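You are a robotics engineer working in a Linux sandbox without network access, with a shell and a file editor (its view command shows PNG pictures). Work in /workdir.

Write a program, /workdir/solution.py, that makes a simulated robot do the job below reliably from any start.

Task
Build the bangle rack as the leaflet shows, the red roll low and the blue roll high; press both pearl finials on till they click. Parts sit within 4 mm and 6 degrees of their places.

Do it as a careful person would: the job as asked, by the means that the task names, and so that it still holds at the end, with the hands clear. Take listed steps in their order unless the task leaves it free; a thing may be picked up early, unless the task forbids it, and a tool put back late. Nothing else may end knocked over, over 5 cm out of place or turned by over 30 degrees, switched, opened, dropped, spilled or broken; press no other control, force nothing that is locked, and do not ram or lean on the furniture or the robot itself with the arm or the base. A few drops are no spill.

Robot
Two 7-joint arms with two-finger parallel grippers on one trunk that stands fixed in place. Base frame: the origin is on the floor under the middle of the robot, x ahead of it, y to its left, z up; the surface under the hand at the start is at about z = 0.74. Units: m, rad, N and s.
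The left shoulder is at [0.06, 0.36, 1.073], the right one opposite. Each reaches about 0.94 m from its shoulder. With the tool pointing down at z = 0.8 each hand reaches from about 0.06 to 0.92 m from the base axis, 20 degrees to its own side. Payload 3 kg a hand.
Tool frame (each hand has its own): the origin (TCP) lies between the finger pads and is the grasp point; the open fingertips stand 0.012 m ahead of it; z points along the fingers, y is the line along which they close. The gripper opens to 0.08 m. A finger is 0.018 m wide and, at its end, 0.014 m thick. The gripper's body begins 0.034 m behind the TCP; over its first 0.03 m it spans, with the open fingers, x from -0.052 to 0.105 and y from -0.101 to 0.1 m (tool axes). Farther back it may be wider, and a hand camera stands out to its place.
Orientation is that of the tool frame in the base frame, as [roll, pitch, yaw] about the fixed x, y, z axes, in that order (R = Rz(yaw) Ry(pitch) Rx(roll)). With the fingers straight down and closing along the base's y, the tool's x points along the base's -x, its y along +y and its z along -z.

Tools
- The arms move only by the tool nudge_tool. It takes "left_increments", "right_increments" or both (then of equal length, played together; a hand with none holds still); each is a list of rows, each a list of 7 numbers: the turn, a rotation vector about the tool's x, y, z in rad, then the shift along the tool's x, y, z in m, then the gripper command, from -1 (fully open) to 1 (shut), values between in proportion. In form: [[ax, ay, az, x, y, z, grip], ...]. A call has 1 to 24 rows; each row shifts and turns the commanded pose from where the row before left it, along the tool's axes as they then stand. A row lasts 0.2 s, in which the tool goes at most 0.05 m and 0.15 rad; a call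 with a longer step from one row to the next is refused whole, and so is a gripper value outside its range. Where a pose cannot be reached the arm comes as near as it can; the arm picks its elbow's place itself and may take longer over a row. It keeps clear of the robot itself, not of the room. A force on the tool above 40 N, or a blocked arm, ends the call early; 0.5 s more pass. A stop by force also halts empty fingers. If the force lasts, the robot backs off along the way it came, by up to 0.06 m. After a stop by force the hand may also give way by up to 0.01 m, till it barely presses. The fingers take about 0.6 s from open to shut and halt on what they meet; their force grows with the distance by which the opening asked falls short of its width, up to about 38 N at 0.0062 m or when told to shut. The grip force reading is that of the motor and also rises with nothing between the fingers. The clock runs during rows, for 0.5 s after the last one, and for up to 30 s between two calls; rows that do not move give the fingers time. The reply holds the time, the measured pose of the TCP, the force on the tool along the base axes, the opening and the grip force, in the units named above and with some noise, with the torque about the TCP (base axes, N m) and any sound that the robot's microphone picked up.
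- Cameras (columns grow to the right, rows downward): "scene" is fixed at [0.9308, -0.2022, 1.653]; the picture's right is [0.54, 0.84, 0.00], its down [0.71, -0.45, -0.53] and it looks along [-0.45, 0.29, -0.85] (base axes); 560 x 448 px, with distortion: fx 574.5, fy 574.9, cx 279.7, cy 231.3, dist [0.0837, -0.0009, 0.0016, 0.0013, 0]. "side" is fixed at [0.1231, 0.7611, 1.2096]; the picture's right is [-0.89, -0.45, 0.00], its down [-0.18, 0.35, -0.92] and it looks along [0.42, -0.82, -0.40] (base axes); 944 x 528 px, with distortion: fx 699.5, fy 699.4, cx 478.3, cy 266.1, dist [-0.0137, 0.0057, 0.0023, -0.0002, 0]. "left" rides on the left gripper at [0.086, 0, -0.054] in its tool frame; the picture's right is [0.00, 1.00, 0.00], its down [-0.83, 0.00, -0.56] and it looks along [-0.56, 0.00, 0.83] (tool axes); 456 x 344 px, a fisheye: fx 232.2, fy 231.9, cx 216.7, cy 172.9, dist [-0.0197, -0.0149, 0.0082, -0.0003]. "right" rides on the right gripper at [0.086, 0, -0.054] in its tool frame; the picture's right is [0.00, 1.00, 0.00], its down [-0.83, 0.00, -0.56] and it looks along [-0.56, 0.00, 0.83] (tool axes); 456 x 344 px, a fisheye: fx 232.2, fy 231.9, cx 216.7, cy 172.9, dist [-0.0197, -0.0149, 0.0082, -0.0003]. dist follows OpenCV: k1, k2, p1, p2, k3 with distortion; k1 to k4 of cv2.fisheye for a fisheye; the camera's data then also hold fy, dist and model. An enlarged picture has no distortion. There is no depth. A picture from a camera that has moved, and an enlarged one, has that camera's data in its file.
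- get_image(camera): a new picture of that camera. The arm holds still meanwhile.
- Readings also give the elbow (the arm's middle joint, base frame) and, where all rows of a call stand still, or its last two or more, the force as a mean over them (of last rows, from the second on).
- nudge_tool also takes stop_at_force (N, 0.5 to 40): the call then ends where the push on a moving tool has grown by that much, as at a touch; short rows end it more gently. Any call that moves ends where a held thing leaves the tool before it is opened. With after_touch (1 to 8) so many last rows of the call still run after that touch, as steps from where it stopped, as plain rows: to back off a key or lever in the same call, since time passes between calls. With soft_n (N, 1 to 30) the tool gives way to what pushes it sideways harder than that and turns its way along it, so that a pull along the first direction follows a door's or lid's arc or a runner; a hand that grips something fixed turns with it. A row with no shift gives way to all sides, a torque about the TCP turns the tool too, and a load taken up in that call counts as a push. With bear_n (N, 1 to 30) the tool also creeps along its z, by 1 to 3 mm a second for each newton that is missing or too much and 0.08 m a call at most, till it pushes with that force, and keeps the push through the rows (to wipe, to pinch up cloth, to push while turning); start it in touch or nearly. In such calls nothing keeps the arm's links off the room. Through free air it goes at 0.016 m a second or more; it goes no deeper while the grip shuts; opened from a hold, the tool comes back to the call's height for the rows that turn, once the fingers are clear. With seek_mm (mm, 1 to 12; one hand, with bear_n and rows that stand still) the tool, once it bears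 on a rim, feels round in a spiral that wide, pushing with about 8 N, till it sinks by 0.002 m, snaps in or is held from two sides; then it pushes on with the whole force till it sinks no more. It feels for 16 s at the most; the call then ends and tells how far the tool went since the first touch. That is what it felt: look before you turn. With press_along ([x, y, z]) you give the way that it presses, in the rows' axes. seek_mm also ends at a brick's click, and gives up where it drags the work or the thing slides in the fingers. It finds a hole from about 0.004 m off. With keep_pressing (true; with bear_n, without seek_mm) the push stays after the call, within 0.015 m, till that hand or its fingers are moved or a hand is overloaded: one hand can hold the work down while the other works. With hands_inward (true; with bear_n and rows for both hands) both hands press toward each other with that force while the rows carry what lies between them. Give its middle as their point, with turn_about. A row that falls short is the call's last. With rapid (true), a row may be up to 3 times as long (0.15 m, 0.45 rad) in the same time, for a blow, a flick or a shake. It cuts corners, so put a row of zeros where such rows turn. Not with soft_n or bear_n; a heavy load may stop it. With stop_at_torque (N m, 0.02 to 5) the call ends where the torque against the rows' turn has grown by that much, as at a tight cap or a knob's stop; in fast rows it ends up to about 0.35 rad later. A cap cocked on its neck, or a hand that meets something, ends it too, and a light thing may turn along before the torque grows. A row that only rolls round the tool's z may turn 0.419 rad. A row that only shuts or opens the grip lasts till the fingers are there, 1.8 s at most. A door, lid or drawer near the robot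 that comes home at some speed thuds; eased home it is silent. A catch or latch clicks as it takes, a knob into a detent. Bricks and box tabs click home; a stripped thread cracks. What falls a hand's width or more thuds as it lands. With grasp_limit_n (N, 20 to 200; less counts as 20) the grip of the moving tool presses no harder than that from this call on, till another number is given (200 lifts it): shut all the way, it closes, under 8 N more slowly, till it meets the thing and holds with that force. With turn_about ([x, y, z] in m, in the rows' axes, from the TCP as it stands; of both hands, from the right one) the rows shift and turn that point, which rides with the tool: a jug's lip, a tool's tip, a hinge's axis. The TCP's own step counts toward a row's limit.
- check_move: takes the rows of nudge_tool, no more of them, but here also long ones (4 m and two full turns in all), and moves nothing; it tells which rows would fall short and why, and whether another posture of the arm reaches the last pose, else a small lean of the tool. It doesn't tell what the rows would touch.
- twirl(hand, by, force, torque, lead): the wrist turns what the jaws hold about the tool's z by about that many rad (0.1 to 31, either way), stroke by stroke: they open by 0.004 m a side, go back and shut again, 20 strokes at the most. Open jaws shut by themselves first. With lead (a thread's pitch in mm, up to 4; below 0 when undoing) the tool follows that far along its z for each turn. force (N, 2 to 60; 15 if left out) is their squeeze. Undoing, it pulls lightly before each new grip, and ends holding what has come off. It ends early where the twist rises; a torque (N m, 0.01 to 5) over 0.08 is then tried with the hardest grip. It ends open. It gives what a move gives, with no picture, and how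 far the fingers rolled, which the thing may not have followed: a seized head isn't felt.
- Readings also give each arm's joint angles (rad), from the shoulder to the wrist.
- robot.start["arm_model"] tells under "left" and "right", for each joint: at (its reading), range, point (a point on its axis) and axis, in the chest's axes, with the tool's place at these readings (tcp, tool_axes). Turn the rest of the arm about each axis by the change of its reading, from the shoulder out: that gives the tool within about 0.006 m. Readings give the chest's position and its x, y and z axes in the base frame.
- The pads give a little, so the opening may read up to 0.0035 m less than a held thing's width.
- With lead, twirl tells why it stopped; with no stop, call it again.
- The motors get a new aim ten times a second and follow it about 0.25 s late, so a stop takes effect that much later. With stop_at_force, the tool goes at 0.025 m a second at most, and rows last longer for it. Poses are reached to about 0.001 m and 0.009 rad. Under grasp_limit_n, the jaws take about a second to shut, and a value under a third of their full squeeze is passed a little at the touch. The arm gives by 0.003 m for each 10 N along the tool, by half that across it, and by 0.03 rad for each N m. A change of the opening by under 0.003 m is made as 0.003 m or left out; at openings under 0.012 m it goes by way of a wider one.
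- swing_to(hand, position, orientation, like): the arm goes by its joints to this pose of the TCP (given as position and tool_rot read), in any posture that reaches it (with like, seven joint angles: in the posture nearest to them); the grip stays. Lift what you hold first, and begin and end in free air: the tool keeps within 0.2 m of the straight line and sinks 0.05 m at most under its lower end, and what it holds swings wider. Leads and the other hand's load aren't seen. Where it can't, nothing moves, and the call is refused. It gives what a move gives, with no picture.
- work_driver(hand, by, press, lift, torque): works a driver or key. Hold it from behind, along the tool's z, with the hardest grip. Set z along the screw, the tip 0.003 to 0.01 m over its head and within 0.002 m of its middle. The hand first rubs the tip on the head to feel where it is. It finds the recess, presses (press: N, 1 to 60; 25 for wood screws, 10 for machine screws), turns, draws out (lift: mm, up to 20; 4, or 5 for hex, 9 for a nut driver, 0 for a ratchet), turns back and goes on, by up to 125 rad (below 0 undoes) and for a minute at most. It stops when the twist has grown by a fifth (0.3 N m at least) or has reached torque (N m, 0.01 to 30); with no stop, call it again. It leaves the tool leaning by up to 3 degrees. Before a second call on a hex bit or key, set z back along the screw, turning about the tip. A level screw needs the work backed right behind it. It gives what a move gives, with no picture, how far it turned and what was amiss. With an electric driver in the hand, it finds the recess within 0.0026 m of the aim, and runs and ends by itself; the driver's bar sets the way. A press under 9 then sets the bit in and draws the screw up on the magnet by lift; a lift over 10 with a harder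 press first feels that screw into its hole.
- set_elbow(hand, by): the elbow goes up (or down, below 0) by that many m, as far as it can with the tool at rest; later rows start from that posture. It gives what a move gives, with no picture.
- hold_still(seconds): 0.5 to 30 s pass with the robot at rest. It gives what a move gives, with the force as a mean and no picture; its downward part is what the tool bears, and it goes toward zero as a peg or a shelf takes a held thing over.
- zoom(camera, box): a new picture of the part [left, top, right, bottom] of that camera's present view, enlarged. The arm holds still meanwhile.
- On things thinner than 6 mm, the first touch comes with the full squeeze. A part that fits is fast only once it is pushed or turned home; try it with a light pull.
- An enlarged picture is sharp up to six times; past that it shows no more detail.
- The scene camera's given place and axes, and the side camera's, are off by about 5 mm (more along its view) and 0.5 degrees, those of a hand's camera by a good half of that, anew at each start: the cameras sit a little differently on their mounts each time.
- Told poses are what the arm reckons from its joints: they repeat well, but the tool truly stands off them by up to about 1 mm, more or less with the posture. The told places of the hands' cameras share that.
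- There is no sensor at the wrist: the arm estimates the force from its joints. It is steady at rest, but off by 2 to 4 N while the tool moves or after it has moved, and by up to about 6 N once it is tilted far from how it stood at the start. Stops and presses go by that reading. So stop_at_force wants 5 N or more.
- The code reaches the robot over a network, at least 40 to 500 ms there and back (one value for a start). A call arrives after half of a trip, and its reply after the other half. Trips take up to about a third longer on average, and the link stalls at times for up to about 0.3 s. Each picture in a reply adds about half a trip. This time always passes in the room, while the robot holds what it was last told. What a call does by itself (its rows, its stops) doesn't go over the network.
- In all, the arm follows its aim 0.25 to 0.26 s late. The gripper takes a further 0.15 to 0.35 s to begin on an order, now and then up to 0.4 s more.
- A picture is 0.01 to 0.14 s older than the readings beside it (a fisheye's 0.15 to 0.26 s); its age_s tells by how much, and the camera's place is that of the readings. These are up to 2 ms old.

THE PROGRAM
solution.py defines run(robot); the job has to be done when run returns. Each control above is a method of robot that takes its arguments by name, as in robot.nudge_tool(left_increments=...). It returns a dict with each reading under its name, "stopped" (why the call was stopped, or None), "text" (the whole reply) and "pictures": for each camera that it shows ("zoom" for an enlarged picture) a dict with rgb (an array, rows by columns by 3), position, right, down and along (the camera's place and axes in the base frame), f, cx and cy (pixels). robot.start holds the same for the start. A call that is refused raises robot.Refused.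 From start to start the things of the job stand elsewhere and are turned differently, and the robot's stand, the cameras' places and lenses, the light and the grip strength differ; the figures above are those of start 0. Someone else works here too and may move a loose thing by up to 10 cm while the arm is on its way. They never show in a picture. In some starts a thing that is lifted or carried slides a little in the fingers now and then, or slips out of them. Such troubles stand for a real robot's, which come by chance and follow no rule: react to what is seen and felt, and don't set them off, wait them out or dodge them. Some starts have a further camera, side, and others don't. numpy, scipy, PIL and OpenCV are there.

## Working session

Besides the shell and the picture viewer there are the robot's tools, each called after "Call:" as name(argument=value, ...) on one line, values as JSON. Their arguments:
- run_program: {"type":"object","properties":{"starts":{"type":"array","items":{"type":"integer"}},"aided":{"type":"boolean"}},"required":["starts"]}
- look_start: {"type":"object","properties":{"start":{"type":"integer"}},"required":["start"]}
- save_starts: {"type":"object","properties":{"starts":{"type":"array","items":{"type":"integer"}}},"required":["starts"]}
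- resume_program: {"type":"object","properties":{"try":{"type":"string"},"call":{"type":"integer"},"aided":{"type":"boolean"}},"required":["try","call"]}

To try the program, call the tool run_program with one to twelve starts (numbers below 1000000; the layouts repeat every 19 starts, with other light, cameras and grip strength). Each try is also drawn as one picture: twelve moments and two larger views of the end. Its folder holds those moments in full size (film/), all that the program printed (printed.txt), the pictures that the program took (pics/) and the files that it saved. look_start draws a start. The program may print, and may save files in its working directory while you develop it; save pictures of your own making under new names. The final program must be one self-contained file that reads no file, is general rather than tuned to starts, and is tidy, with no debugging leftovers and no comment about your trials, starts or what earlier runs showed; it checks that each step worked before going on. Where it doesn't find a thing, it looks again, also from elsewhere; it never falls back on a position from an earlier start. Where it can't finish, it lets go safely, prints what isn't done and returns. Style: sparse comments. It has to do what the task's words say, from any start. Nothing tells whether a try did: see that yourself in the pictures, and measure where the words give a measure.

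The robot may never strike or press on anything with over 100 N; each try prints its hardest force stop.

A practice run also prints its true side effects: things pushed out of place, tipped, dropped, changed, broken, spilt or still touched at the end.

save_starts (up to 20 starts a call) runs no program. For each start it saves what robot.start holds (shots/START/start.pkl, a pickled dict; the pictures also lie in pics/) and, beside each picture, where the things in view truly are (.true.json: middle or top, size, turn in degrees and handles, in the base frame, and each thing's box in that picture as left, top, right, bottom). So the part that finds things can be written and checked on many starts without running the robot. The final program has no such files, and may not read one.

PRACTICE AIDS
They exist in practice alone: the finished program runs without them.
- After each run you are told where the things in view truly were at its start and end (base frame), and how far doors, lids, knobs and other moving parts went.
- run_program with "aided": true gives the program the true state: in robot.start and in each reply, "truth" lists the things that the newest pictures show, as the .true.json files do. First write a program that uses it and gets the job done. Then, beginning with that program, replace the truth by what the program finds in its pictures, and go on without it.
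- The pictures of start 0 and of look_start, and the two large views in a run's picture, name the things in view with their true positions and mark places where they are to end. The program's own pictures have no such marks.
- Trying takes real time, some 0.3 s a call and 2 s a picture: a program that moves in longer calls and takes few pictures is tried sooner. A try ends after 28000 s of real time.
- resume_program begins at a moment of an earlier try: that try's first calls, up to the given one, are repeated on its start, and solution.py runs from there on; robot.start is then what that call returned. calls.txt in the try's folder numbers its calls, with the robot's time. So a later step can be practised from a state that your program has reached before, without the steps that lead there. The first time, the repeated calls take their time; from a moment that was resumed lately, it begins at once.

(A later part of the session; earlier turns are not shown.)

View /workdir/dev/v.png

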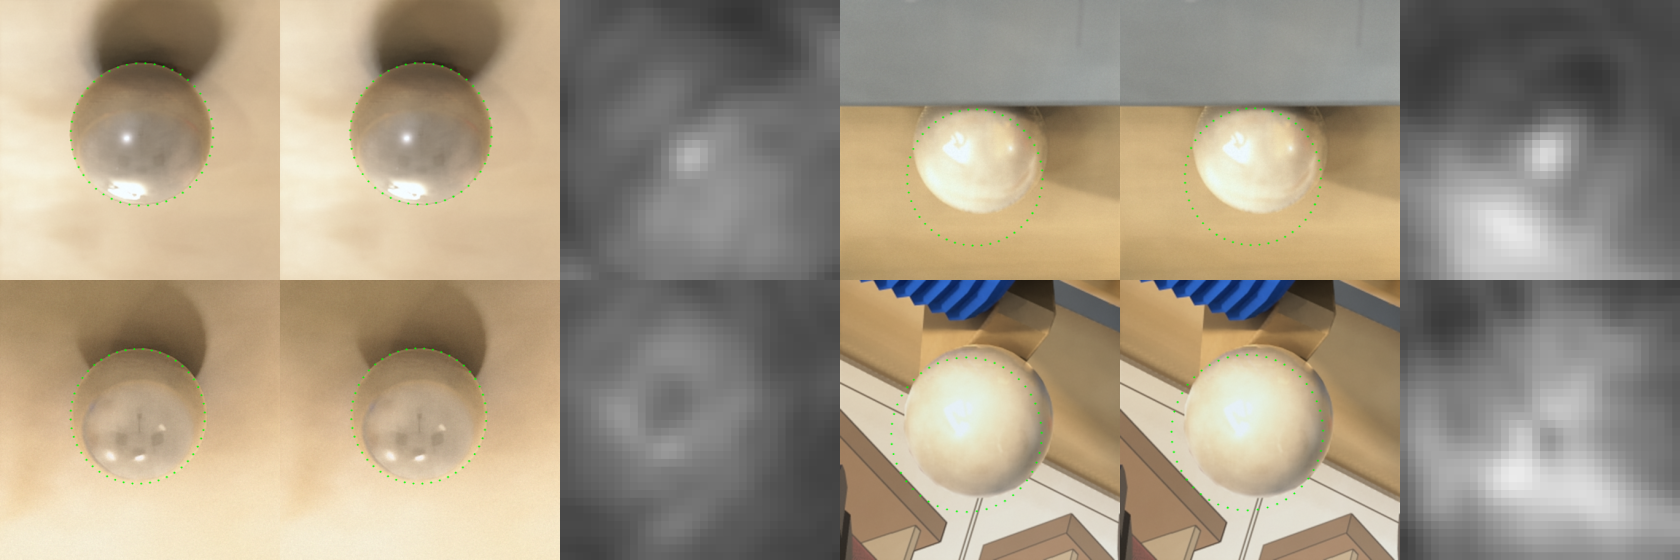

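```bash
cd /workdir/dev; wc -l s*.py dbg*.py; cat mk.sh; cat s1_geom.py
```

```text
  331 s1_geom.py
  211 s2_see.py
  248 s2b_find.py
  335 s3_arm.py
  226 s4_parts.py
  609 s5_job.py
   10 sheet.py
   12 sheet2.py
   35 dbg.py
   73 dbg2.py
 2090 total
cd /workdir/dev; cat s1_geom.py s2_see.py s2b_find.py s3_arm.py s4_parts.py s5_job.py > final.py; cat final.py dbg.py dbg2.py $1 > ../solution.py; python3 -m py_compile ../solution.py
"""Builds the bangle rack: ends into the plinth, tie rail, red roll, blue roll, two finials.

Places are kept in the board's frame: origin on the work board under the plinth's middle,
x away from the robot, y to its left, z up. Poses are 4 x 4 matrices.
"""
import copy
from itertools import islice, product

import cv2
import numpy as np
from scipy.ndimage import uniform_filter1d
from scipy.signal import fftconvolve
from scipy.spatial.transform import Rotation

MM = 1e-3
PI = np.pi
inv = np.linalg.inv
norm = np.linalg.norm

BOARD_HEIGHT = 0.752
TABLE = -12 * MM
PLINTH_TOP = 22 * MM
SLOT_Y = 75 * MM
TAB = 18 * MM
SEAT = PLINTH_TOP - TAB
PEG = np.array([60, 0, 141]) * MM
END_TOP = 133 * MM
RAIL_FLOOR = 99 * MM
RAIL_NOTCH = 14 * MM
ROLL_NOTCH = {'red': (-42 * MM, 78 * MM), 'blue': (42 * MM, 118 * MM)}
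ROLL_R, ROLL_HALF, AXLE_R, AXLE_HALF = 15 * MM, 68 * MM, 5 * MM, 91 * MM
RIBS_R = 14.6 * MM
PEARL_R, PEARL_FLAT = 9 * MM, 7 * MM
TIP = 12 * MM
HIGH = 0.25
APPROACH = 0.03
SAG = 0.02


class Trouble(Exception):
    pass


class OutOfReach(Trouble):
    pass


# ---------------------------------------------------------------- geometry

def pose(p=(0, 0, 0), r=(0, 0, 0)):
    T = np.eye(4)
    T[:3, :3] = Rotation.from_rotvec(np.array(r, float)).as_matrix()
    T[:3, 3] = p
    return T


def pose6(x):
    return pose(x[:3], x[3:6])


def frame(axes, p):
    u, _, v = np.linalg.svd(np.array(axes, float).T)
    T = np.eye(4)
    T[:3, :3], T[:3, 3] = u @ v, p
    return T


def placed(x, y, z=0.0, yaw=0.0):
    return pose((x, y, z), (0, 0, yaw))


def raised(T, dz):
    return pose((0, 0, dz)) @ T


def turn_of(T):
    return Rotation.from_matrix(T[:3, :3]).as_rotvec()


def apply(T, X):
    return np.asarray(X) @ T[:3, :3].T + T[:3, 3]


def unit(v):
    return v / np.maximum(norm(v, axis=-1, keepdims=True), 1e-12)


def wrap(a):
    return (a + PI) % (2 * PI) - PI


DOWN = pose(r=(0, PI, 0))


def hand_pose(p, yaw=0.0, lean=(0.0, 0.0)):
    """Fingers down, the camera looking along yaw; lean[1] < 0 points the fingers that way too."""
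    return pose(p, (0, 0, yaw)) @ pose(r=(lean[0], lean[1], 0)) @ DOWN


class Boxes:
    """A set of oriented boxes."""

    def __init__(self, frames=(), halves=()):
        self.frames = np.array(frames, float).reshape(-1, 4, 4)
        self.halves = np.array(halves, float).reshape(-1, 3)

    @staticmethod
    def of(*spans):
        """From (x0, x1, y0, y1, z0, z1) in mm."""
        s = np.array(spans, float).reshape(-1, 3, 2) * MM
        return Boxes([pose(c) for c in s.mean(2)], np.abs(s[..., 1] - s[..., 0]) / 2)

    def __add__(self, other):
        return Boxes(np.concatenate([self.frames, other.frames]), np.concatenate([self.halves, other.halves]))

    def at(self, T):
        return Boxes(T @ self.frames, self.halves)

    def local(self, X):
        return (X[None] - self.frames[:, None, :3, 3]) @ self.frames[:, :3, :3]

    def distance(self, X):
        if not len(self.halves):
            return np.full(len(X), 1.0)
        d = np.abs(self.local(X)) - self.halves[:, None]
        return (norm(np.maximum(d, 0), axis=2) + np.minimum(d.max(2), 0)).min(0)

    def hide(self, X, eye, shrink=0.6 * MM):
        if not len(self.halves):
            return np.zeros(len(X), bool)
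        a = self.local(X)
        d = self.local(eye[None]) - a
        d[np.abs(d) < 1e-9] = 1e-9
        h = self.halves[:, None] - shrink
        t0, t1 = (-h - a) / d, (h - a) / d
        enter, leave = np.minimum(t0, t1).max(2), np.maximum(t0, t1).min(2)
        return ((enter < leave) & (leave > 0) & (enter < 1)).any(0)

    def gaps(self, other, most):
        """For each of these boxes, how far it is at least from the other set (by separating axes)."""
        gaps = np.full(len(self.halves), most)
        t = other.local(self.frames[:, :3, 3])
        m, n = np.nonzero(norm(np.maximum(np.abs(t) - other.halves[:, None], 0), axis=2) < norm(self.halves, axis=1) + most)
        t, a, b = t[m, n], other.halves[m], self.halves[n]
        R = other.frames[m, :3, :3].transpose(0, 2, 1) @ self.frames[n, :3, :3]
        A = np.abs(R)
        gap = np.maximum((np.abs(t) - a - (A * b[:, None]).sum(2)).max(1),
                         (np.abs((R * t[..., None]).sum(1)) - b - (A * a[..., None]).sum(1)).max(1))
        for i, i1, i2 in ((0, 1, 2), (1, 2, 0), (2, 0, 1)):
            for j, j1, j2 in ((0, 1, 2), (1, 2, 0), (2, 0, 1)):
                apart = (np.abs(t[:, i2] * R[:, i1, j] - t[:, i1] * R[:, i2, j]) - a[:, i1] * A[:, i2, j]
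                         - a[:, i2] * A[:, i1, j] - b[:, j1] * A[:, i, j2] - b[:, j2] * A[:, i, j1])
                length = np.sqrt(np.maximum(1 - R[:, i, j] ** 2, 1e-9))
                gap = np.where(length > 0.05, np.maximum(gap, apart / length), gap)
        np.minimum.at(gaps, n, gap)
        return gaps

    def corners(self):
        signs = np.array(list(product((-1, 1), repeat=3)))
        return (signs * self.halves[:, None]) @ self.frames[:, :3, :3].transpose(0, 2, 1) + self.frames[:, None, :3, 3]

    def skin(self, count=120):
        """Points spread evenly over the surface, and their normals."""
        random = np.random.default_rng(0)
        areas = (self.halves.prod(1, keepdims=True) / self.halves).ravel()
        box, axis = np.divmod(random.choice(len(areas), 30 * count, p=areas / areas.sum()), 3)
        out = np.eye(3)[axis] * random.choice([-1, 1], (len(box), 1))
        local = np.where(out == 0, random.uniform(-1, 1, out.shape), out) * self.halves[box]
        points, normals = [np.einsum('nij,nj->ni', self.frames[box, :3, :3], v) for v in (local, out)]
        points += self.frames[box, :3, 3]
        keep = np.flatnonzero(self.distance(points + 0.2 * MM * normals) > 0.1 * MM)[:count]
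        return points[keep], normals[keep]

    def lowest(self, poses):
        up = np.einsum('...i,bij->...bj', poses[..., 2, :], self.frames)
        return (up[..., 3] - (np.abs(up[..., :3]) * self.halves).sum(-1)).min(-1)

    def clearance(self, poses, other, most=0.02):
        """The gap to the other set with these boxes at each of the poses."""
        flat = np.reshape(poses, (-1, 1, 4, 4))
        out = [np.zeros(0)]
        for i in range(0, len(flat), 200):
            part = flat[i:i + 200]
            moved = Boxes(part @ self.frames, np.tile(self.halves, (len(part), 1)))
            out.append(moved.gaps(other, most).reshape(len(part), -1).min(1))
        return np.concatenate(out).reshape(np.shape(poses)[:-2])


class Shape:
    """A solid with points along its edges, for fitting to pictures."""
    roughness = 0.4 * MM

    def __init__(self, edges, boxes, step=3.0):
        self.boxes = boxes
        self.skin = boxes.skin()
        rows = []
        for a, b, n1, n2 in edges:
            a, b = np.array(a, float), np.array(b, float)
            length = norm(b - a)
            if length < 4:
                continue
            spare = min(0.35, 2.0 / length)
            for t in np.linspace(spare, 1 - spare, max(2, int(length / step))):
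                rows.append([(a + t * (b - a)) * MM, (b - a) / length, n1, n2])
        self.points, self.tangents, self.n1, self.n2 = np.array(rows, float).transpose(1, 0, 2)

    def outline(self, eye):
        return self.points, self.tangents

    def visible(self, eye):
        v = unit(eye - self.points)
        f1, f2 = np.sum(v * self.n1, 1), np.sum(v * self.n2, 1)
        return (np.maximum(f1, f2) > 0.05) & ~self.boxes.hide(self.points, eye)


class Roll:
    """A thick cylinder on a thin axle, along x."""
    roughness = 0.9 * MM

    def __init__(self):
        half = ROLL_HALF / MM
        body = Boxes.of((-half, half, -15, 15, -6.2, 6.2))
        body = sum((body.at(pose(r=(k * PI / 4, 0, 0))) for k in range(4)), Boxes())
        self.boxes, self.skin = body + Boxes.of((-91, 91, -5, 5, -5, 5)), body.skin()
        stub = np.linspace(ROLL_HALF + 3 * MM, AXLE_HALF - 2 * MM, 8)
        lines = [(x, RIBS_R) for x in np.linspace(-1, 1, 26) * (ROLL_HALF - 3 * MM)]
        lines += [(x, AXLE_R) for x in np.concatenate([stub, -stub])]
        self.lines = np.array([(x, r, s) for x, r in lines for s in (1, -1)])
        rims = (ROLL_HALF, RIBS_R, 32), (ROLL_HALF, AXLE_R, 20), (AXLE_HALF, AXLE_R, 20)
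        self.rims = np.array([(s * x, r, a) for s in (1, -1) for x, r, n in rims for a in np.arange(n) * 2 * PI / n])
        self.points = self.outline(np.array([0, 0, 1.0]))[0][::3]

    def outline(self, eye):
        x, r, s = self.lines.T
        grazing = s * np.arccos(np.minimum(r / np.hypot(eye[1], eye[2]), 1))
        x, r, a = np.concatenate([np.stack([x, r, grazing], 1), self.rims]).T
        a = a + np.arctan2(eye[2], eye[1])
        tangents = np.stack([0 * a, -np.sin(a), np.cos(a)], 1)
        tangents[:len(s)] = 1, 0, 0
        return np.stack([x, r * np.cos(a), r * np.sin(a)], 1), tangents

    def visible(self, eye):
        P = self.outline(eye)[0]
        v = eye - P
        side, cap = np.sum(v[:, 1:] * P[:, 1:], 1) > -1e-9, v[:, 0] * P[:, 0] > 0
        thick, root = norm(P[:, 1:], axis=1) > 2 * AXLE_R, np.isclose(np.abs(P[:, 0]), ROLL_HALF)
        seen = np.where(root, np.where(thick, side != cap, side & cap), side | cap)
        t = (np.sign(P[:, 0]) * ROLL_HALF - P[:, 0]) / (v[:, 0] + 1e-12)
        behind = ~thick & (t > 1e-6) & (norm((P + t[:, None] * v)[:, 1:], axis=1) < ROLL_R + MM)
        return seen & ~behind & ~(thick & root & cap & (np.abs(np.cross(P, eye)[:, 0]) < 7 * MM * norm(eye[1:])))


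class Pearl:
    """A ball; its flat and its hole face along -z."""
    roughness = 0.4 * MM

    def __init__(self):
        cube = Boxes.of((-9, 9, -3.8, 3.8, -7, 9))
        self.boxes = sum((cube.at(placed(0, 0, 0, k * PI / 4)) for k in range(4)), Boxes())
        self.points = np.concatenate([np.eye(3), -np.eye(3)]) * PEARL_R

    def outline(self, eye):
        d = norm(eye)
        u = unit(np.cross(eye, [0.61, 0.79, 0.03]))
        v = np.cross(eye / d, u)
        a = (np.arange(48) * PI / 24)[:, None]
        ring = np.cos(a) * u + np.sin(a) * v
        return eye * (PEARL_R / d) ** 2 + ring * PEARL_R * np.sqrt(1 - (PEARL_R / d) ** 2), np.cross(eye / d, ring)

    def visible(self, eye):
        return self.outline(eye)[0][:, 2] > -PEARL_FLAT


def plate_edges(corners, half):
    """Edges of a plate in the x-z plane; corners run anticlockwise."""
    c = np.array(corners, float)
    d = unit(np.roll(c, -1, 0) - c)
    out = np.stack([d[:, 1], 0 * d[:, 0], -d[:, 0]], 1)
    edges = []
    for i, (a, b) in enumerate(zip(c, np.roll(c, -1, 0))):
        edges += [((a[0], s * half, a[1]), (b[0], s * half, b[1]), out[i], (0, s, 0)) for s in (1, -1)]
        if d[i - 1, 0] * d[i, 1] - d[i - 1, 1] * d[i, 0] > 0.9:
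            edges.append(((a[0], -half, a[1]), (a[0], half, a[1]), out[i - 1], out[i]))
    return edges


def rim_edges(cx, cy, hx, hy, z):
    c = [(cx - hx, cy - hy, z), (cx + hx, cy - hy, z), (cx + hx, cy + hy, z), (cx - hx, cy + hy, z)]
    return [(c[i - 1], c[i], (0, 0, 1), (0, 0, 1)) for i in range(4)]


def notch(x, half, top, floor, bevel=2):
    return [(x + half + bevel, top), (x + half, top - np.sign(top - floor) * bevel), (x + half, floor),
            (x - half, floor), (x - half, top - np.sign(top - floor) * bevel), (x - half - bevel, top)]


PLINTH = Shape(rim_edges(0, 0, 70, 100, 22) + rim_edges(0, 75, 25.5, 4.5, 22) + rim_edges(0, -75, 25.5, 4.5, 22),
               Boxes.of((-70, 70, -100, 100, 0, 22)))
BOARD = Shape(rim_edges(0, 0, 140, 280, 0), Boxes.of((-140, 140, -280, 280, -12, 0)), step=8)
END = Shape(plate_edges([(-23, 0), (23, 0), (25, 2), (25, 18), (70, 18), (70, 133)]
                        + notch(42, 5.6, 133, 118) + [(20, 133), (20, 113)]
                        + notch(0, 2.5, 113, 99) + [(-20, 113), (-20, 93)]
                        + notch(-42, 5.6, 93, 78) + [(-56, 93), (-60, 89), (-60, 18), (-25, 18), (-25, 2)], 4),
            Boxes.of((-25, 25, -4, 4, 0, 20), (-60, 70, -4, 4, 18, 78), (-60, -47.6, -4, 4, 76, 93),
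                     (-36.4, 70, -4, 4, 76, 93), (-20, 70, -4, 4, 91, 99), (-20, -2.5, -4, 4, 97, 113),
                     (2.5, 70, -4, 4, 97, 113), (20, 70, -4, 4, 111, 118), (20, 36.4, -4, 4, 116, 133),
                     (47.6, 70, -4, 4, 116, 133), (57.5, 62.5, -2.5, 2.5, 131, 141)))
RAIL = Shape(plate_edges([(-95, 0)] + notch(-75, 4.5, 0, 14)[::-1] + notch(75, 4.5, 0, 14)[::-1]
                         + [(95, 0), (95, 28), (-95, 28)], 2),
             Boxes.of((-95, 95, -2, 2, 14, 28), (-70.5, 70.5, -2, 2, 0, 16), (-95, -79.5, -2, 2, 0, 16),
                      (79.5, 95, -2, 2, 0, 16)))
ROLL, PEARL = Roll(), Pearl()
FIXTURES = Boxes.of(*[span for s in (1, -1) for span in (
    (10, 70, s * 154.5, s * 166.5, 0, 18), (10, 70, s * 133.5, s * 145.5, 0, 18),
    (-120.5, -112.5, s * 28, s * 52, 0, 12), (-107.5, -99.5, s * 28, s * 52, 0, 12),
    *[(x - 5, x + 5, s * (y - 3), s * (y + 3), 0, 7) for x in (-30, 70) for y in (222, 248)],
    *[(x - 3.5, x + 3.5, s * (y - 3.5), s * (y + 3.5), 0, 13) for x, y in ((-74, 85), (74, 85), (-55, 104), (55, 104))],
    (-97, -93, s * 148, s * 152, 0, 5))])
LEAFLET = Boxes.of((-4, 30, -220, 220, -5, 335)).at(pose(r=(0, 0.62, 0))) + Boxes.of((0, 200, -215, 215, 0, 4))
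GROUND = Boxes.of((-600, 600, -900, 900, -60, -12))


def gripper(width, camera=True):
    """The hand as boxes in the tool frame."""
    w = width / MM / 2
    fingers = [span for s in (1, -1) for span in
               ((-9, 9, s * w, s * (w + 14), -8, 12), (-10, 10, s * (w + 3), s * (w + 20), -16, -7),
                (-10.5, 10.5, s * (w + 6), s * (w + 27), -36, -15))]
    mount = [(66, 106, -20, 20, -85, -34), (20, 80, -10, 10, -112, -62)] if camera else []
    return Boxes.of(*fingers, (-32, 32, -101, 101, -105, -34), (-53, -20, -24, 24, -90, -34),
                    (-55, 55, -55, 55, -290, -105), *mount)
```

```bash
cd /workdir/dev; cat s2_see.py
```

```text
# ---------------------------------------------------------------- pictures

class Eye:
    """A camera: the error of its mount, and the board's pose in the base frame as it reckons it."""

    def __init__(self, name, picture):
        self.name = name
        self.first = picture
        self.mount = np.eye(4)
        self.board = np.eye(4)


def told_pose(picture):
    return frame([picture[k] for k in ('right', 'down', 'along')], picture['position'])


def lens(picture, c):
    """Pixels of points given in the camera's axes."""
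    k = picture.get('dist')
    if k is not None and picture.get('model') == 'fisheye':
        r = np.hypot(c[..., 0], c[..., 1]) + 1e-12
        t = np.minimum(np.arctan2(r, c[..., 2]), 1.5)
        g = t * (1 + t ** 2 * (k[0] + t ** 2 * (k[1] + t ** 2 * (k[2] + t ** 2 * k[3])))) / r
        x, y = c[..., 0] * g, c[..., 1] * g
    else:
        z = np.maximum(c[..., 2], 1e-4)
        x, y = c[..., 0] / z, c[..., 1] / z
        if k is not None:
            r2 = np.minimum(x * x + y * y, 2.0)
            g = 1 + r2 * (k[0] + r2 * (k[1] + r2 * k[4]))
            x, y = (x * g + 2 * k[2] * x * y + k[3] * (r2 + 2 * x * x),
                    y * g + k[2] * (r2 + 2 * y * y) + 2 * k[3] * x * y)
    return np.stack([picture['f'] * x + picture['cx'], picture.get('fy', picture['f']) * y + picture['cy']], -1)


class View:
    def __init__(self, eye, picture, hands=None, told=None):
        self.eye, self.picture = eye, picture
        self.hands = hands or Boxes()
        self.told = told_pose(picture) if told is None else told
        self.rgb = np.asarray(picture['rgb'])[..., :3].astype(np.float32)
        self.soft = cv2.GaussianBlur(self.rgb, (0, 0), 0.8)
        self.size = np.array(self.rgb.shape[1::-1])

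    @property
    def camera(self):
        return inv(self.eye.board) @ self.told @ self.eye.mount

    @property
    def place(self):
        return self.camera[:3, 3]

    def project(self, X):
        return lens(self.picture, apply(inv(self.camera), X))

    def inside(self, q, margin=3):
        return (q >= margin).all(-1) & (q <= self.size - 1 - margin).all(-1)

    def clear(self, X, blockers):
        return self.inside(self.project(X)) & ~blockers.hide(X, self.place) & ~self.hands.hide(X, self.place, -2 * MM)

    def scale(self, X):
        """Pixels per metre at X."""
        c = apply(inv(self.camera), X)
        return self.picture['f'] / (norm(c, axis=-1) if self.picture.get('model') == 'fisheye' else c[..., 2])

    def sample(self, q, image=None):
        q = q.astype(np.float32)
        return cv2.remap(self.soft if image is None else image, q[..., 0], q[..., 1], cv2.INTER_LINEAR,
                         borderMode=cv2.BORDER_REPLICATE)

    def plan(self, xs, ys, z):
        """The picture laid out on a level plane (rows along x), and where it holds something."""
        X = np.stack(np.broadcast_arrays(xs[:, None], ys[None], z), -1)
        q = self.project(X)
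        return self.sample(q, self.rgb), self.inside(q, 1)


def edge_search(view, q, normal, reach):
    """Offsets from q along the normals to the strongest edge nearby, and which of them are clear."""
    s = np.arange(-np.ceil(reach) - 1, np.ceil(reach) + 1.01, 0.5)
    tangent = normal[:, ::-1] * [1, -1]
    line = q[:, None] + s[None, :, None] * normal[:, None]
    profile = sum(view.sample(line + k * tangent[:, None]) for k in (-2, -1, 0, 1, 2)) / 5
    slope = (profile[:, 2:] - profile[:, :-2]) / (profile.mean(1, keepdims=True) + 25)
    grey = slope.mean(2, keepdims=True)
    g = norm(grey + 2 * (slope - grey), axis=2)
    s = s[1:-1]
    peak = (g[:, 1:-1] >= g[:, :-2]) & (g[:, 1:-1] >= g[:, 2:])
    worth = np.where(peak, np.sqrt(g[:, 1:-1]) * np.exp(-0.5 * (s[1:-1] / reach) ** 2), 0)
    k = worth.argmax(1) + 1
    i = np.arange(len(q))
    a, b, c = g[i, k - 1], g[i, k], g[i, k + 1]
    clear = peak[i, k - 1] & (b > 0.03)
    return s[k] + np.where(clear, 0.25 * (a - c) / np.minimum(a - 2 * b + c, -1e-6), 0), clear


class Fit:
    """Moves x till the shapes' edges lie on the pictures' edges.

    terms: (view, shape, between, blockers); between(x) is the shape's pose in the camera's axes.
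    """

    def __init__(self, terms, sigma, reaches, start=None):
        sigma = np.array(sigma, float)
        x = np.zeros(len(sigma)) if start is None else np.array(start, float)
        for reach in reaches:
            found = [self.measure(term, x, reach) for term in terms]
            self.count = sum(f[0] for f in found)
            found = [f[1:] for f in found if len(f) > 1]
            if not found:
                self.x, self.share, self.spread = x, 0.0, sigma
                return
            soft = np.concatenate([np.maximum(reach * 0.3, 0.5 / f[5]) for f in found])
            for _ in range(3):
                r = self.misses(found, x)
                J = np.stack([(self.misses(found, x + d) - r) / 1e-5 for d in np.eye(len(x)) * 1e-5], 1)
                w = 0.1 / (soft ** 2 + r ** 2)
                H = J.T @ (J * w[:, None]) + np.diag(sigma ** -2)
                x = x - np.linalg.solve(H, J.T @ (w * r) + x / sigma ** 2)
        self.x = x
        self.spread = np.sqrt(np.diag(inv(H)))
        self.rest = self.misses(found, x)
        near = np.concatenate([np.maximum(f[1].roughness, 0.9 / f[5]) for f in found])
        self.share = np.sum(np.abs(self.rest) < near) / max(self.count, 1)

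    @staticmethod
    def measure(term, x, reach):
        view, shape, between, blockers = term
        T = between(x)
        eye = inv(T)[:3, 3]
        P, tangents = shape.outline(eye)
        c = apply(T, P)
        q = lens(view.picture, c)
        along = lens(view.picture, apply(T, P + tangents * MM)) - q
        camera = view.camera
        scale = view.picture['f'] / np.maximum(c[:, 2], 0.01)
        seen = shape.visible(eye) & view.inside(q, 5) & (c[:, 2] > 0.02) & (norm(along, axis=1) > 0.15 * MM * scale)
        i = np.flatnonzero(seen)
        world = apply(camera, c[i])
        i = i[~(blockers.hide(world, camera[:3, 3]) | view.hands.hide(world, camera[:3, 3], -1.5 * MM))]
        if len(i) < 3:
            return (len(i),)
        normal = unit(along[i])[:, ::-1] * [1, -1]
        offset, clear = edge_search(view, q[i], normal, max(1.5, reach * np.median(scale[i])))
        hit = q[i] + offset[:, None] * normal
        return len(i), view, shape, between, i[clear], (hit[clear], normal[clear]), scale[i][clear]

    @staticmethod
    def misses(found, x):
        out = []
        for view, shape, between, i, (hit, normal), scale in found:
            T = between(x)
            P = shape.outline(inv(T)[:3, 3])[0][i]
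            out.append(np.sum((lens(view.picture, apply(T, P)) - hit) * normal, 1) / scale)
        return np.concatenate(out)


def reaches_from(first):
    steps = [first]
    while steps[-1] > 0.7 * MM:
        steps.append(steps[-1] * 0.65)
    return [first] + steps + steps[-1:]


def fit_group(views, things, about, sigma, reach, blockers, start=None):
    """One small motion about a frame that brings (shape, pose) things onto the pictures."""
    terms = [(v, shape, lambda x, C=inv(v.camera) @ about, B=inv(about) @ T: C @ pose6(x) @ B, blockers)
             for v in views for shape, T in things]
    fit = Fit(terms, sigma, reaches_from(reach), start)
    fit.motion = about @ pose6(fit.x) @ inv(about)
    return fit


def fit_part(views, shape, guess, sigma, reach, blockers, pivot=(0, 0, 0), start=None):
    """The pose of one part near a guess; sigma is in the part's axes, turns are about the pivot."""
    fit = fit_group(views, [(shape, guess)], guess @ pose(pivot), sigma, reach, blockers, start)
    fit.pose = fit.motion @ guess
    return fit


def tints(rgb):
    log = np.log(rgb + 8)
    return np.stack([log[..., 0] - log[..., 2], log[..., 0] - log[..., 1]], -1).astype(np.float32)


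def match_board(view, xs, ys, yaws):
    """Best (score, pose) of the board by its colours, among middles on the grid xs, ys."""
    step = xs[1] - xs[0]
    n = int(0.2 / step)
    pad = np.arange(-n, n + 1) * step
    wide = [np.concatenate([v[0] + pad[:n], v, v[-1] + pad[n + 1:]]) for v in (xs, ys)]
    plan, there = view.plan(wide[0], wide[1], 0.6 * PLINTH_TOP)
    image = np.clip(tints(plan), -0.5, 1.3)
    image[~there] = np.median(image[there], 0) if there.any() else 0
    best = (-1.0, np.eye(4))
    for yaw in yaws:
        u = pad[:, None] * np.cos(yaw) + pad[None] * np.sin(yaw)
        v = -pad[:, None] * np.sin(yaw) + pad[None] * np.cos(yaw)
        model = np.zeros(u.shape + (2,), np.float32)
        model[np.abs(u) > 0.14] = 0.5, 0.18
        model[(np.abs(u) < 0.07) & (np.abs(v) < 0.1)] = 0.8, 0.5
        model[(np.abs(u + 0.11) < 0.004) & (np.abs(v) < 0.095)] = 0.2, 0.6
        mask = ((np.abs(u) < 0.155) & (np.abs(v) < 0.128)).astype(np.float32)
        score = np.nan_to_num(cv2.matchTemplate(image, model, cv2.TM_CCOEFF_NORMED, mask=mask), posinf=0, neginf=0)
        i, j = np.unravel_index(score.argmax(), score.shape)
        if score[i, j] > best[0]:
            best = (score[i, j], placed(xs[i], ys[j], 0, yaw))
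    return best
```

```bash
cd /workdir/dev; cat s2b_find.py
```

```text
# ---------------------------------------------------------------- finding things

def surface_at(p):
    x, y = np.abs(np.asarray(p)[..., 0]), np.abs(np.asarray(p)[..., 1])
    return np.where((x < 0.07) & (y < 0.1), PLINTH_TOP, np.where((x < 0.14) & (y < 0.28), 0.0, TABLE))[()]


def landing(eye, through, height):
    """Where a ray first passes that high over the plinth, the board or the table."""
    for z in (PLINTH_TOP, 0.0, TABLE):
        p = eye + (through - eye) * (z + height - eye[2]) / (through[2] - eye[2])
        if surface_at(p) >= z:
            return p


def pale_spots(view, blockers):
    """Places that may be finials, as (strength, point), the likeliest first."""
    xs, ys = np.arange(-0.36, 0.36, 0.002), np.arange(-0.62, 0.62, 0.002)
    plan, there = view.plan(xs, ys, 2 * MM)
    light = np.log(plan[..., 2] + 0.3 * plan[..., 1] + 15)
    soft = cv2.GaussianBlur(light, (0, 0), 1.0)
    round_about = [np.roll(soft, (round(7 * np.cos(a)), round(7 * np.sin(a))), (0, 1)) for a in np.arange(12) * PI / 6]
    round_about = np.sort(round_about, 0)
    strength = (cv2.GaussianBlur(light, (0, 0), 1.8) - (round_about[8] + round_about[10]) / 2) * there
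    i, j = np.nonzero((strength == cv2.dilate(strength, np.ones((11, 11)))) & (strength > 0.03))
    points = np.reshape([landing(view.place, np.array([x, y, 2 * MM]), 8 * MM) for x, y in zip(xs[i], ys[j])], (-1, 3))
    free = view.clear(points, blockers) & (view.scale(points) > 330) & (blockers.distance(points) > 5 * MM)
    return sorted(zip(strength[i, j][free], points[free]), key=lambda spot: -spot[0])


def likely_spots(views, blockers):
    """The pale spots of all views, ranked by how well the views that see them agree."""
    spots = [pale_spots(view, blockers) for view in views]
    ranked = []
    for _, p in [spot for found in spots for spot in found[:8]]:
        strengths = [max([s for s, q in found if norm(q - p) < 0.016], default=0) for view, found in zip(views, spots)
                     if view.clear(p[None], blockers)[0] and view.scale(p) > 330]
        ranked.append((sum(strengths) / (len(strengths) + 0.7), p))
    best = []
    for strength, p in sorted(ranked, key=lambda r: -r[0]):
        if strength > 0.055 and all(norm(p - q) > 0.02 for q in best):
            best.append(p)
    return best


def find_ball(view, near, reach, blockers):
    """The fit of a finial within reach of a point, or None."""
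    ray = unit(near - view.place)
    u = unit(np.cross(ray, [0.61, 0.79, 0.03]))
    v = np.cross(ray, u)
    step = 0.4 * MM
    grid = np.arange(-reach - 11 * MM, reach + 11 * MM, step)
    q = view.project(near + grid[:, None, None] * u + grid[None, :, None] * v)
    patch = cv2.GaussianBlur(np.log(view.sample(q) + 15), (0, 0), 1.0)
    slope = np.gradient(patch, axis=0) + 1j * np.gradient(patch, axis=1)
    slope *= view.inside(q)[..., None]
    size = np.sqrt((np.abs(slope) ** 2).mean(2)) + 0.008
    k = np.arange(-27, 28) * step
    at = k[:, None] + 1j * k[None]
    ring = np.exp(-0.5 * ((np.abs(at) - PEARL_R) / (0.4 * MM)) ** 2)
    out = np.exp(-1j * np.angle(at))
    score = (0.7 * fftconvolve((slope ** 2).mean(2) / size ** 2, ring * out ** 2, 'valid')
             + 0.3 * fftconvolve(slope[..., 2] / size, ring * out, 'valid')).real / ring.sum()
    i, j = np.unravel_index(score.argmax(), score.shape)
    guess = frame([u, v, ray], near + grid[i + 27] * u + grid[j + 27] * v)
    fit = fit_part([view], PEARL, guess, [0.002, 0.002, 0.008, 1e-6, 1e-6, 1e-6], 0.8 * MM, blockers)
    fit.score, fit.middle = score[i, j], fit.pose[:3, 3]
    return fit


def meeting(sightings):
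    """The point nearest to the rays of (view, middle) sightings, and how far they pass from it."""
    A, b = np.zeros((3, 3)), np.zeros(3)
    for view, middle in sightings:
        ray = unit(middle - view.place)
        weight = (np.eye(3) - 0.995 * np.outer(ray, ray)) / norm(middle - view.place) ** 2
        A, b = A + weight, b + weight @ middle
    p = np.linalg.solve(A, b)
    return p, max(norm(np.cross(p - middle, unit(middle - view.place))) for view, middle in sightings)


def find_hole(sightings, blockers):
    """The way a finial's hole faces and how plainly it shows, as a dark spot or as a cut in the outline."""
    n = np.arange(4000) + 0.5
    z, a = 1 - n / 2000, n * PI * (3 - np.sqrt(5))
    ways = np.stack([np.sqrt(1 - z * z) * np.cos(a), np.sqrt(1 - z * z) * np.sin(a), z], 1)
    a, t = (np.arange(12) * PI / 6)[:, None], np.linspace(-4, 4, 9)[:, None]
    score = np.zeros(len(ways))
    for view, middle in sightings:
        eye, light = unit(view.place - middle), np.log(view.soft + 10)
        facing = (ways @ eye)[:, None, None]
        across = unit(np.cross(ways, eye))[:, None]
        out, ring = np.cross(eye, across), np.cos(a) * across + np.sin(a) * np.cross(ways[:, None], across)

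        def at(offset):
            return view.sample(view.project(middle + offset * MM), light)

        inner, mid, outer = [at(ways[:, None] * depth + ring * r).mean(2) for depth, r in ((6.3, 1), (6.3, 2.2), (7, 4.8))]
        dark = np.sort(outer, 1)[:, :6].mean(1) - (inner.mean(1) + 2 * mid.mean(1)) / 3
        flat = 7 * np.sqrt(1 - facing ** 2) + np.abs(facing) * np.sqrt(5.4 ** 2 - t ** 2)
        cut, whole = [norm(at(across * t + out * (r + 0.4)) - at(across * t + out * (r - 0.4)), axis=2).mean(1)
                      for r in (flat, np.sqrt(81 - t ** 2))]
        face_on, side_on = [view.inside(view.project(X)) & ~blockers.hide(X, view.place, -2 * MM)
                            for X in (middle + ways * PEARL_FLAT, middle + out[:, 0] * PEARL_R)]
        score += face_on * np.clip(facing.ravel() * 5 - 1, 0, 1) * np.clip(dark / 0.25, -0.3, 2)
        score += side_on * np.clip(4 - 10 * np.abs(facing.ravel()), 0, 1) * np.clip(
            (cut - whole) / (np.median(whole) + 0.05), -1, 1)
    return ways[score.argmax()], score.max()


def find_leaflet(views, blockers):
    """The pose of the leaflet's lower edge, where pale paper begins on the wooden table."""
    xs, ys = np.arange(0.1, 0.4, 0.002), np.arange(-0.5, 0.5, 0.01)
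    X = np.stack(np.broadcast_arrays(xs[:, None], ys[None], TABLE), -1)
    total, count = 0, 0
    for view in views:
        tint = np.clip(tints(view.plan(xs, ys, TABLE)[0])[..., 0], -0.1, 0.7)
        seen = view.clear(X.reshape(-1, 3), blockers).reshape(tint.shape)
        step = cv2.blur(np.roll(tint, 3, 0) - np.roll(tint, -3, 0), (1, 3))
        seen &= np.roll(seen, 4, 0) & np.roll(seen, -4, 0)
        total, count = total + np.clip(step, -0.1, 0.25) * seen, count + seen
    step = total / (count + 0.3)
    best = (-1.0, None)
    for yaw in np.radians(np.arange(-30, 30.1, 1.0)):
        shift = np.round(-np.tan(yaw) * ys / 0.002).astype(int)
        sheared = np.take_along_axis(step, np.clip(np.arange(len(xs))[:, None] + shift, 0, len(xs) - 1), 0)
        score = uniform_filter1d(sheared, int(round(42 * np.cos(yaw))), 1, mode='constant')
        i, j = np.unravel_index(score.argmax(), score.shape)
        if score[i, j] > best[0]:
            best = score[i, j], placed(xs[i] - np.tan(yaw) * ys[j], ys[j], TABLE, yaw)
    return best


def coloured(rgb, colour):
    r, g, b = np.moveaxis(rgb + 4, -1, 0)
    if colour == 'red':
        return (r > 2.8 * g) & (r > 2.5 * b) & (r > 35)
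    if colour == 'blue':
        return (b > 1.9 * r) & (b > 1.25 * g) & (b > 30)
    if colour == 'pink':
        return (r > 1.2 * g) & (r < 2.9 * g) & (b > 1.07 * g) & (r > b) & (r > 50)
    return (b < 0.82 * g) & (np.log(r / g) < 0.03 + 0.7 * np.log(g / b)) & (g > 40)


def flattened(view, colour):
    """The view with the roll's ribs and shading painted over."""
    flat = copy.copy(view)
    mask = cv2.morphologyEx(coloured(view.soft, colour).astype(np.uint8), cv2.MORPH_CLOSE, np.ones((3, 3)))
    paint = (220, 0, 0) if colour == 'red' else (0, 30, 220)
    flat.soft = cv2.GaussianBlur(np.where(mask[..., None] > 0, np.float32(paint), view.rgb), (0, 0), 0.8)
    return flat


def roll_patch(view, colour, near=None):
    """A first guess at a lying roll from its colour: (area, pose), or None."""
    xs, ys = np.arange(-0.36, 0.36, 0.002), np.arange(-0.62, 0.62, 0.002)
    plan, there = view.plan(xs, ys, ROLL_R)
    mask = cv2.morphologyEx((coloured(plan, colour) & there).astype(np.uint8), cv2.MORPH_CLOSE, np.ones((3, 3)))
    count, labels = cv2.connectedComponents(cv2.morphologyEx(mask, cv2.MORPH_OPEN, np.ones((5, 5))))
    found = []
    for k in range(1, count):
        i, j = np.nonzero(labels == k)
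        (x, y), sides, angle = cv2.minAreaRect(np.stack([xs[i], ys[j]], 1).astype(np.float32) / MM)
        if 60 < max(sides) < 200 and 12 < min(sides) < 55 and (near is None or norm(near[:2] - (x * MM, y * MM)) < 0.2):
            yaw = np.radians(angle + 90 * (sides[1] > sides[0]))
            middle = landing(view.place, np.array([x, y, 15.0]) * MM, ROLL_R)
            found.append((len(i) * 4 * MM ** 2, placed(*middle, yaw)))
    return max(found, key=lambda f: f[0], default=None)


class Evidence:
    """A view laid out on the board's plane: 1 where it shows the colour, -1 where not, 0 where that tells nothing."""
    step = 0.002
    xs, ys = np.arange(-0.6, 0.6, step), np.arange(-0.9, 0.9, step)

    def __init__(self, view, colour, blockers, alike):
        self.eye = view.place
        plan, there = view.plan(self.xs, self.ys, 0.0)
        shows = coloured(plan, colour)
        idle = np.where(shows, self.shadow(alike), self.shadow(blockers + view.hands)) | ~there
        if colour == 'wood':
            idle |= shows & ~self.shadow(BOARD.boxes, -2)
        self.image = cv2.GaussianBlur(np.where(idle, 0, 2 * shows - 1).astype(np.float32), (0, 0), 1.2)

    def cells(self, X):
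        X = X - self.eye
        on_plane = self.eye[:2] - X[..., :2] * self.eye[2] / np.minimum(X[..., 2:], -0.01)
        return ((on_plane - (self.xs[0], self.ys[0])) / self.step)[..., ::-1].astype(np.float32)

    def shadow(self, boxes, grow=1):
        mask = np.zeros((len(self.xs), len(self.ys)), np.uint8)
        for corners in boxes.corners():
            if corners[:, 2].min() < self.eye[2] - 0.01:
                cv2.fillConvexPoly(mask, cv2.convexHull(np.round(self.cells(corners)).astype(np.int32)), 1)
        return (cv2.dilate if grow > 0 else cv2.erode)(mask, np.ones((3, 3)), iterations=abs(grow)) > 0

    def at(self, X):
        return cv2.remap(self.image, self.cells(X), None, cv2.INTER_LINEAR)

    def random_points(self, count, random):
        """Points on rays that show the colour, mostly low ones."""
        i, j = np.nonzero(self.image > 0.5)
        if len(i) < 30:
            return np.zeros((0, 3))
        k = random.integers(len(i), size=count)
        on_plane = np.stack([self.xs[i[k]], self.ys[j[k]], 0 * k], 1)
        return on_plane + (self.eye - on_plane) * (TABLE + 0.17 * random.random((count, 1)) ** 2) / self.eye[2]


def hunt(shape, evidence):
    """The poses in which the shape best covers the patches of its colour, however it lies."""
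    random = np.random.default_rng(0)
    points, normals = shape.skin
    middle = points.mean(0)
    points = points - middle

    def scores(R, p):
        X, N = points @ R.transpose(0, 2, 1) + p[:, None], normals @ R.transpose(0, 2, 1)
        total = -len(evidence) * np.clip((surface_at(X) - X[..., 2]) / 0.005 - 0.3, 0, 2)
        for seen in evidence:
            to_eye = seen.eye - p
            weight = np.maximum(np.einsum('nij,nj->ni', N, to_eye), 0) * 0.09 / norm(to_eye, axis=1, keepdims=True) ** 3
            total += seen.at(X) * weight
        return total.mean(1)

    seeds = np.concatenate([seen.random_points(12000 // len(evidence), random) for seen in evidence])
    seeds = seeds[(np.abs(seeds[:, :2]) < (0.38, 0.62)).all(1)]
    if not len(seeds):
        return []
    seeds = seeds[np.argsort(-sum(seen.at(seeds[None])[0] for seen in evidence))[:4000]]
    angles = random.uniform(-PI, PI, (len(seeds), 3))
    angles[::2, 0], angles[::2, 1] = np.sign(angles[::2, 0]) * PI / 2, 0
    R = Rotation.from_euler('xyz', angles).as_matrix()
    p = seeds - 0.6 * np.einsum('nij,nj->ni', R, points[random.integers(len(points), size=len(seeds))])
    best = np.argsort(-scores(R, p))[:60]
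    R, p = R[best], p[best]
    for spread in 0.8 ** np.arange(16):
        R, p = R[:max(8, int(60 * spread))], p[:max(8, int(60 * spread))]
        steps = random.normal(size=(len(p), 40, 6)) * spread * (random.random((len(p), 40, 6)) < 0.5)
        steps[:, 0] = 0
        turned = R[:, None] @ Rotation.from_rotvec(0.35 * steps[..., 3:].reshape(-1, 3)).as_matrix().reshape(-1, 40, 3, 3)
        shifted = p[:, None] + 0.015 * steps[..., :3]
        score = scores(turned.reshape(-1, 3, 3), shifted.reshape(-1, 3)).reshape(-1, 40)
        i = np.argsort(-score.max(1))
        R, p, score = turned[i, score.argmax(1)[i]], shifted[i, score.argmax(1)[i]], score.max(1)[i]
    return [frame(axes.T, place - axes @ middle) for axes, place, s in zip(R, p, score) if s > max(0.03, 0.7 * score[0])]
```

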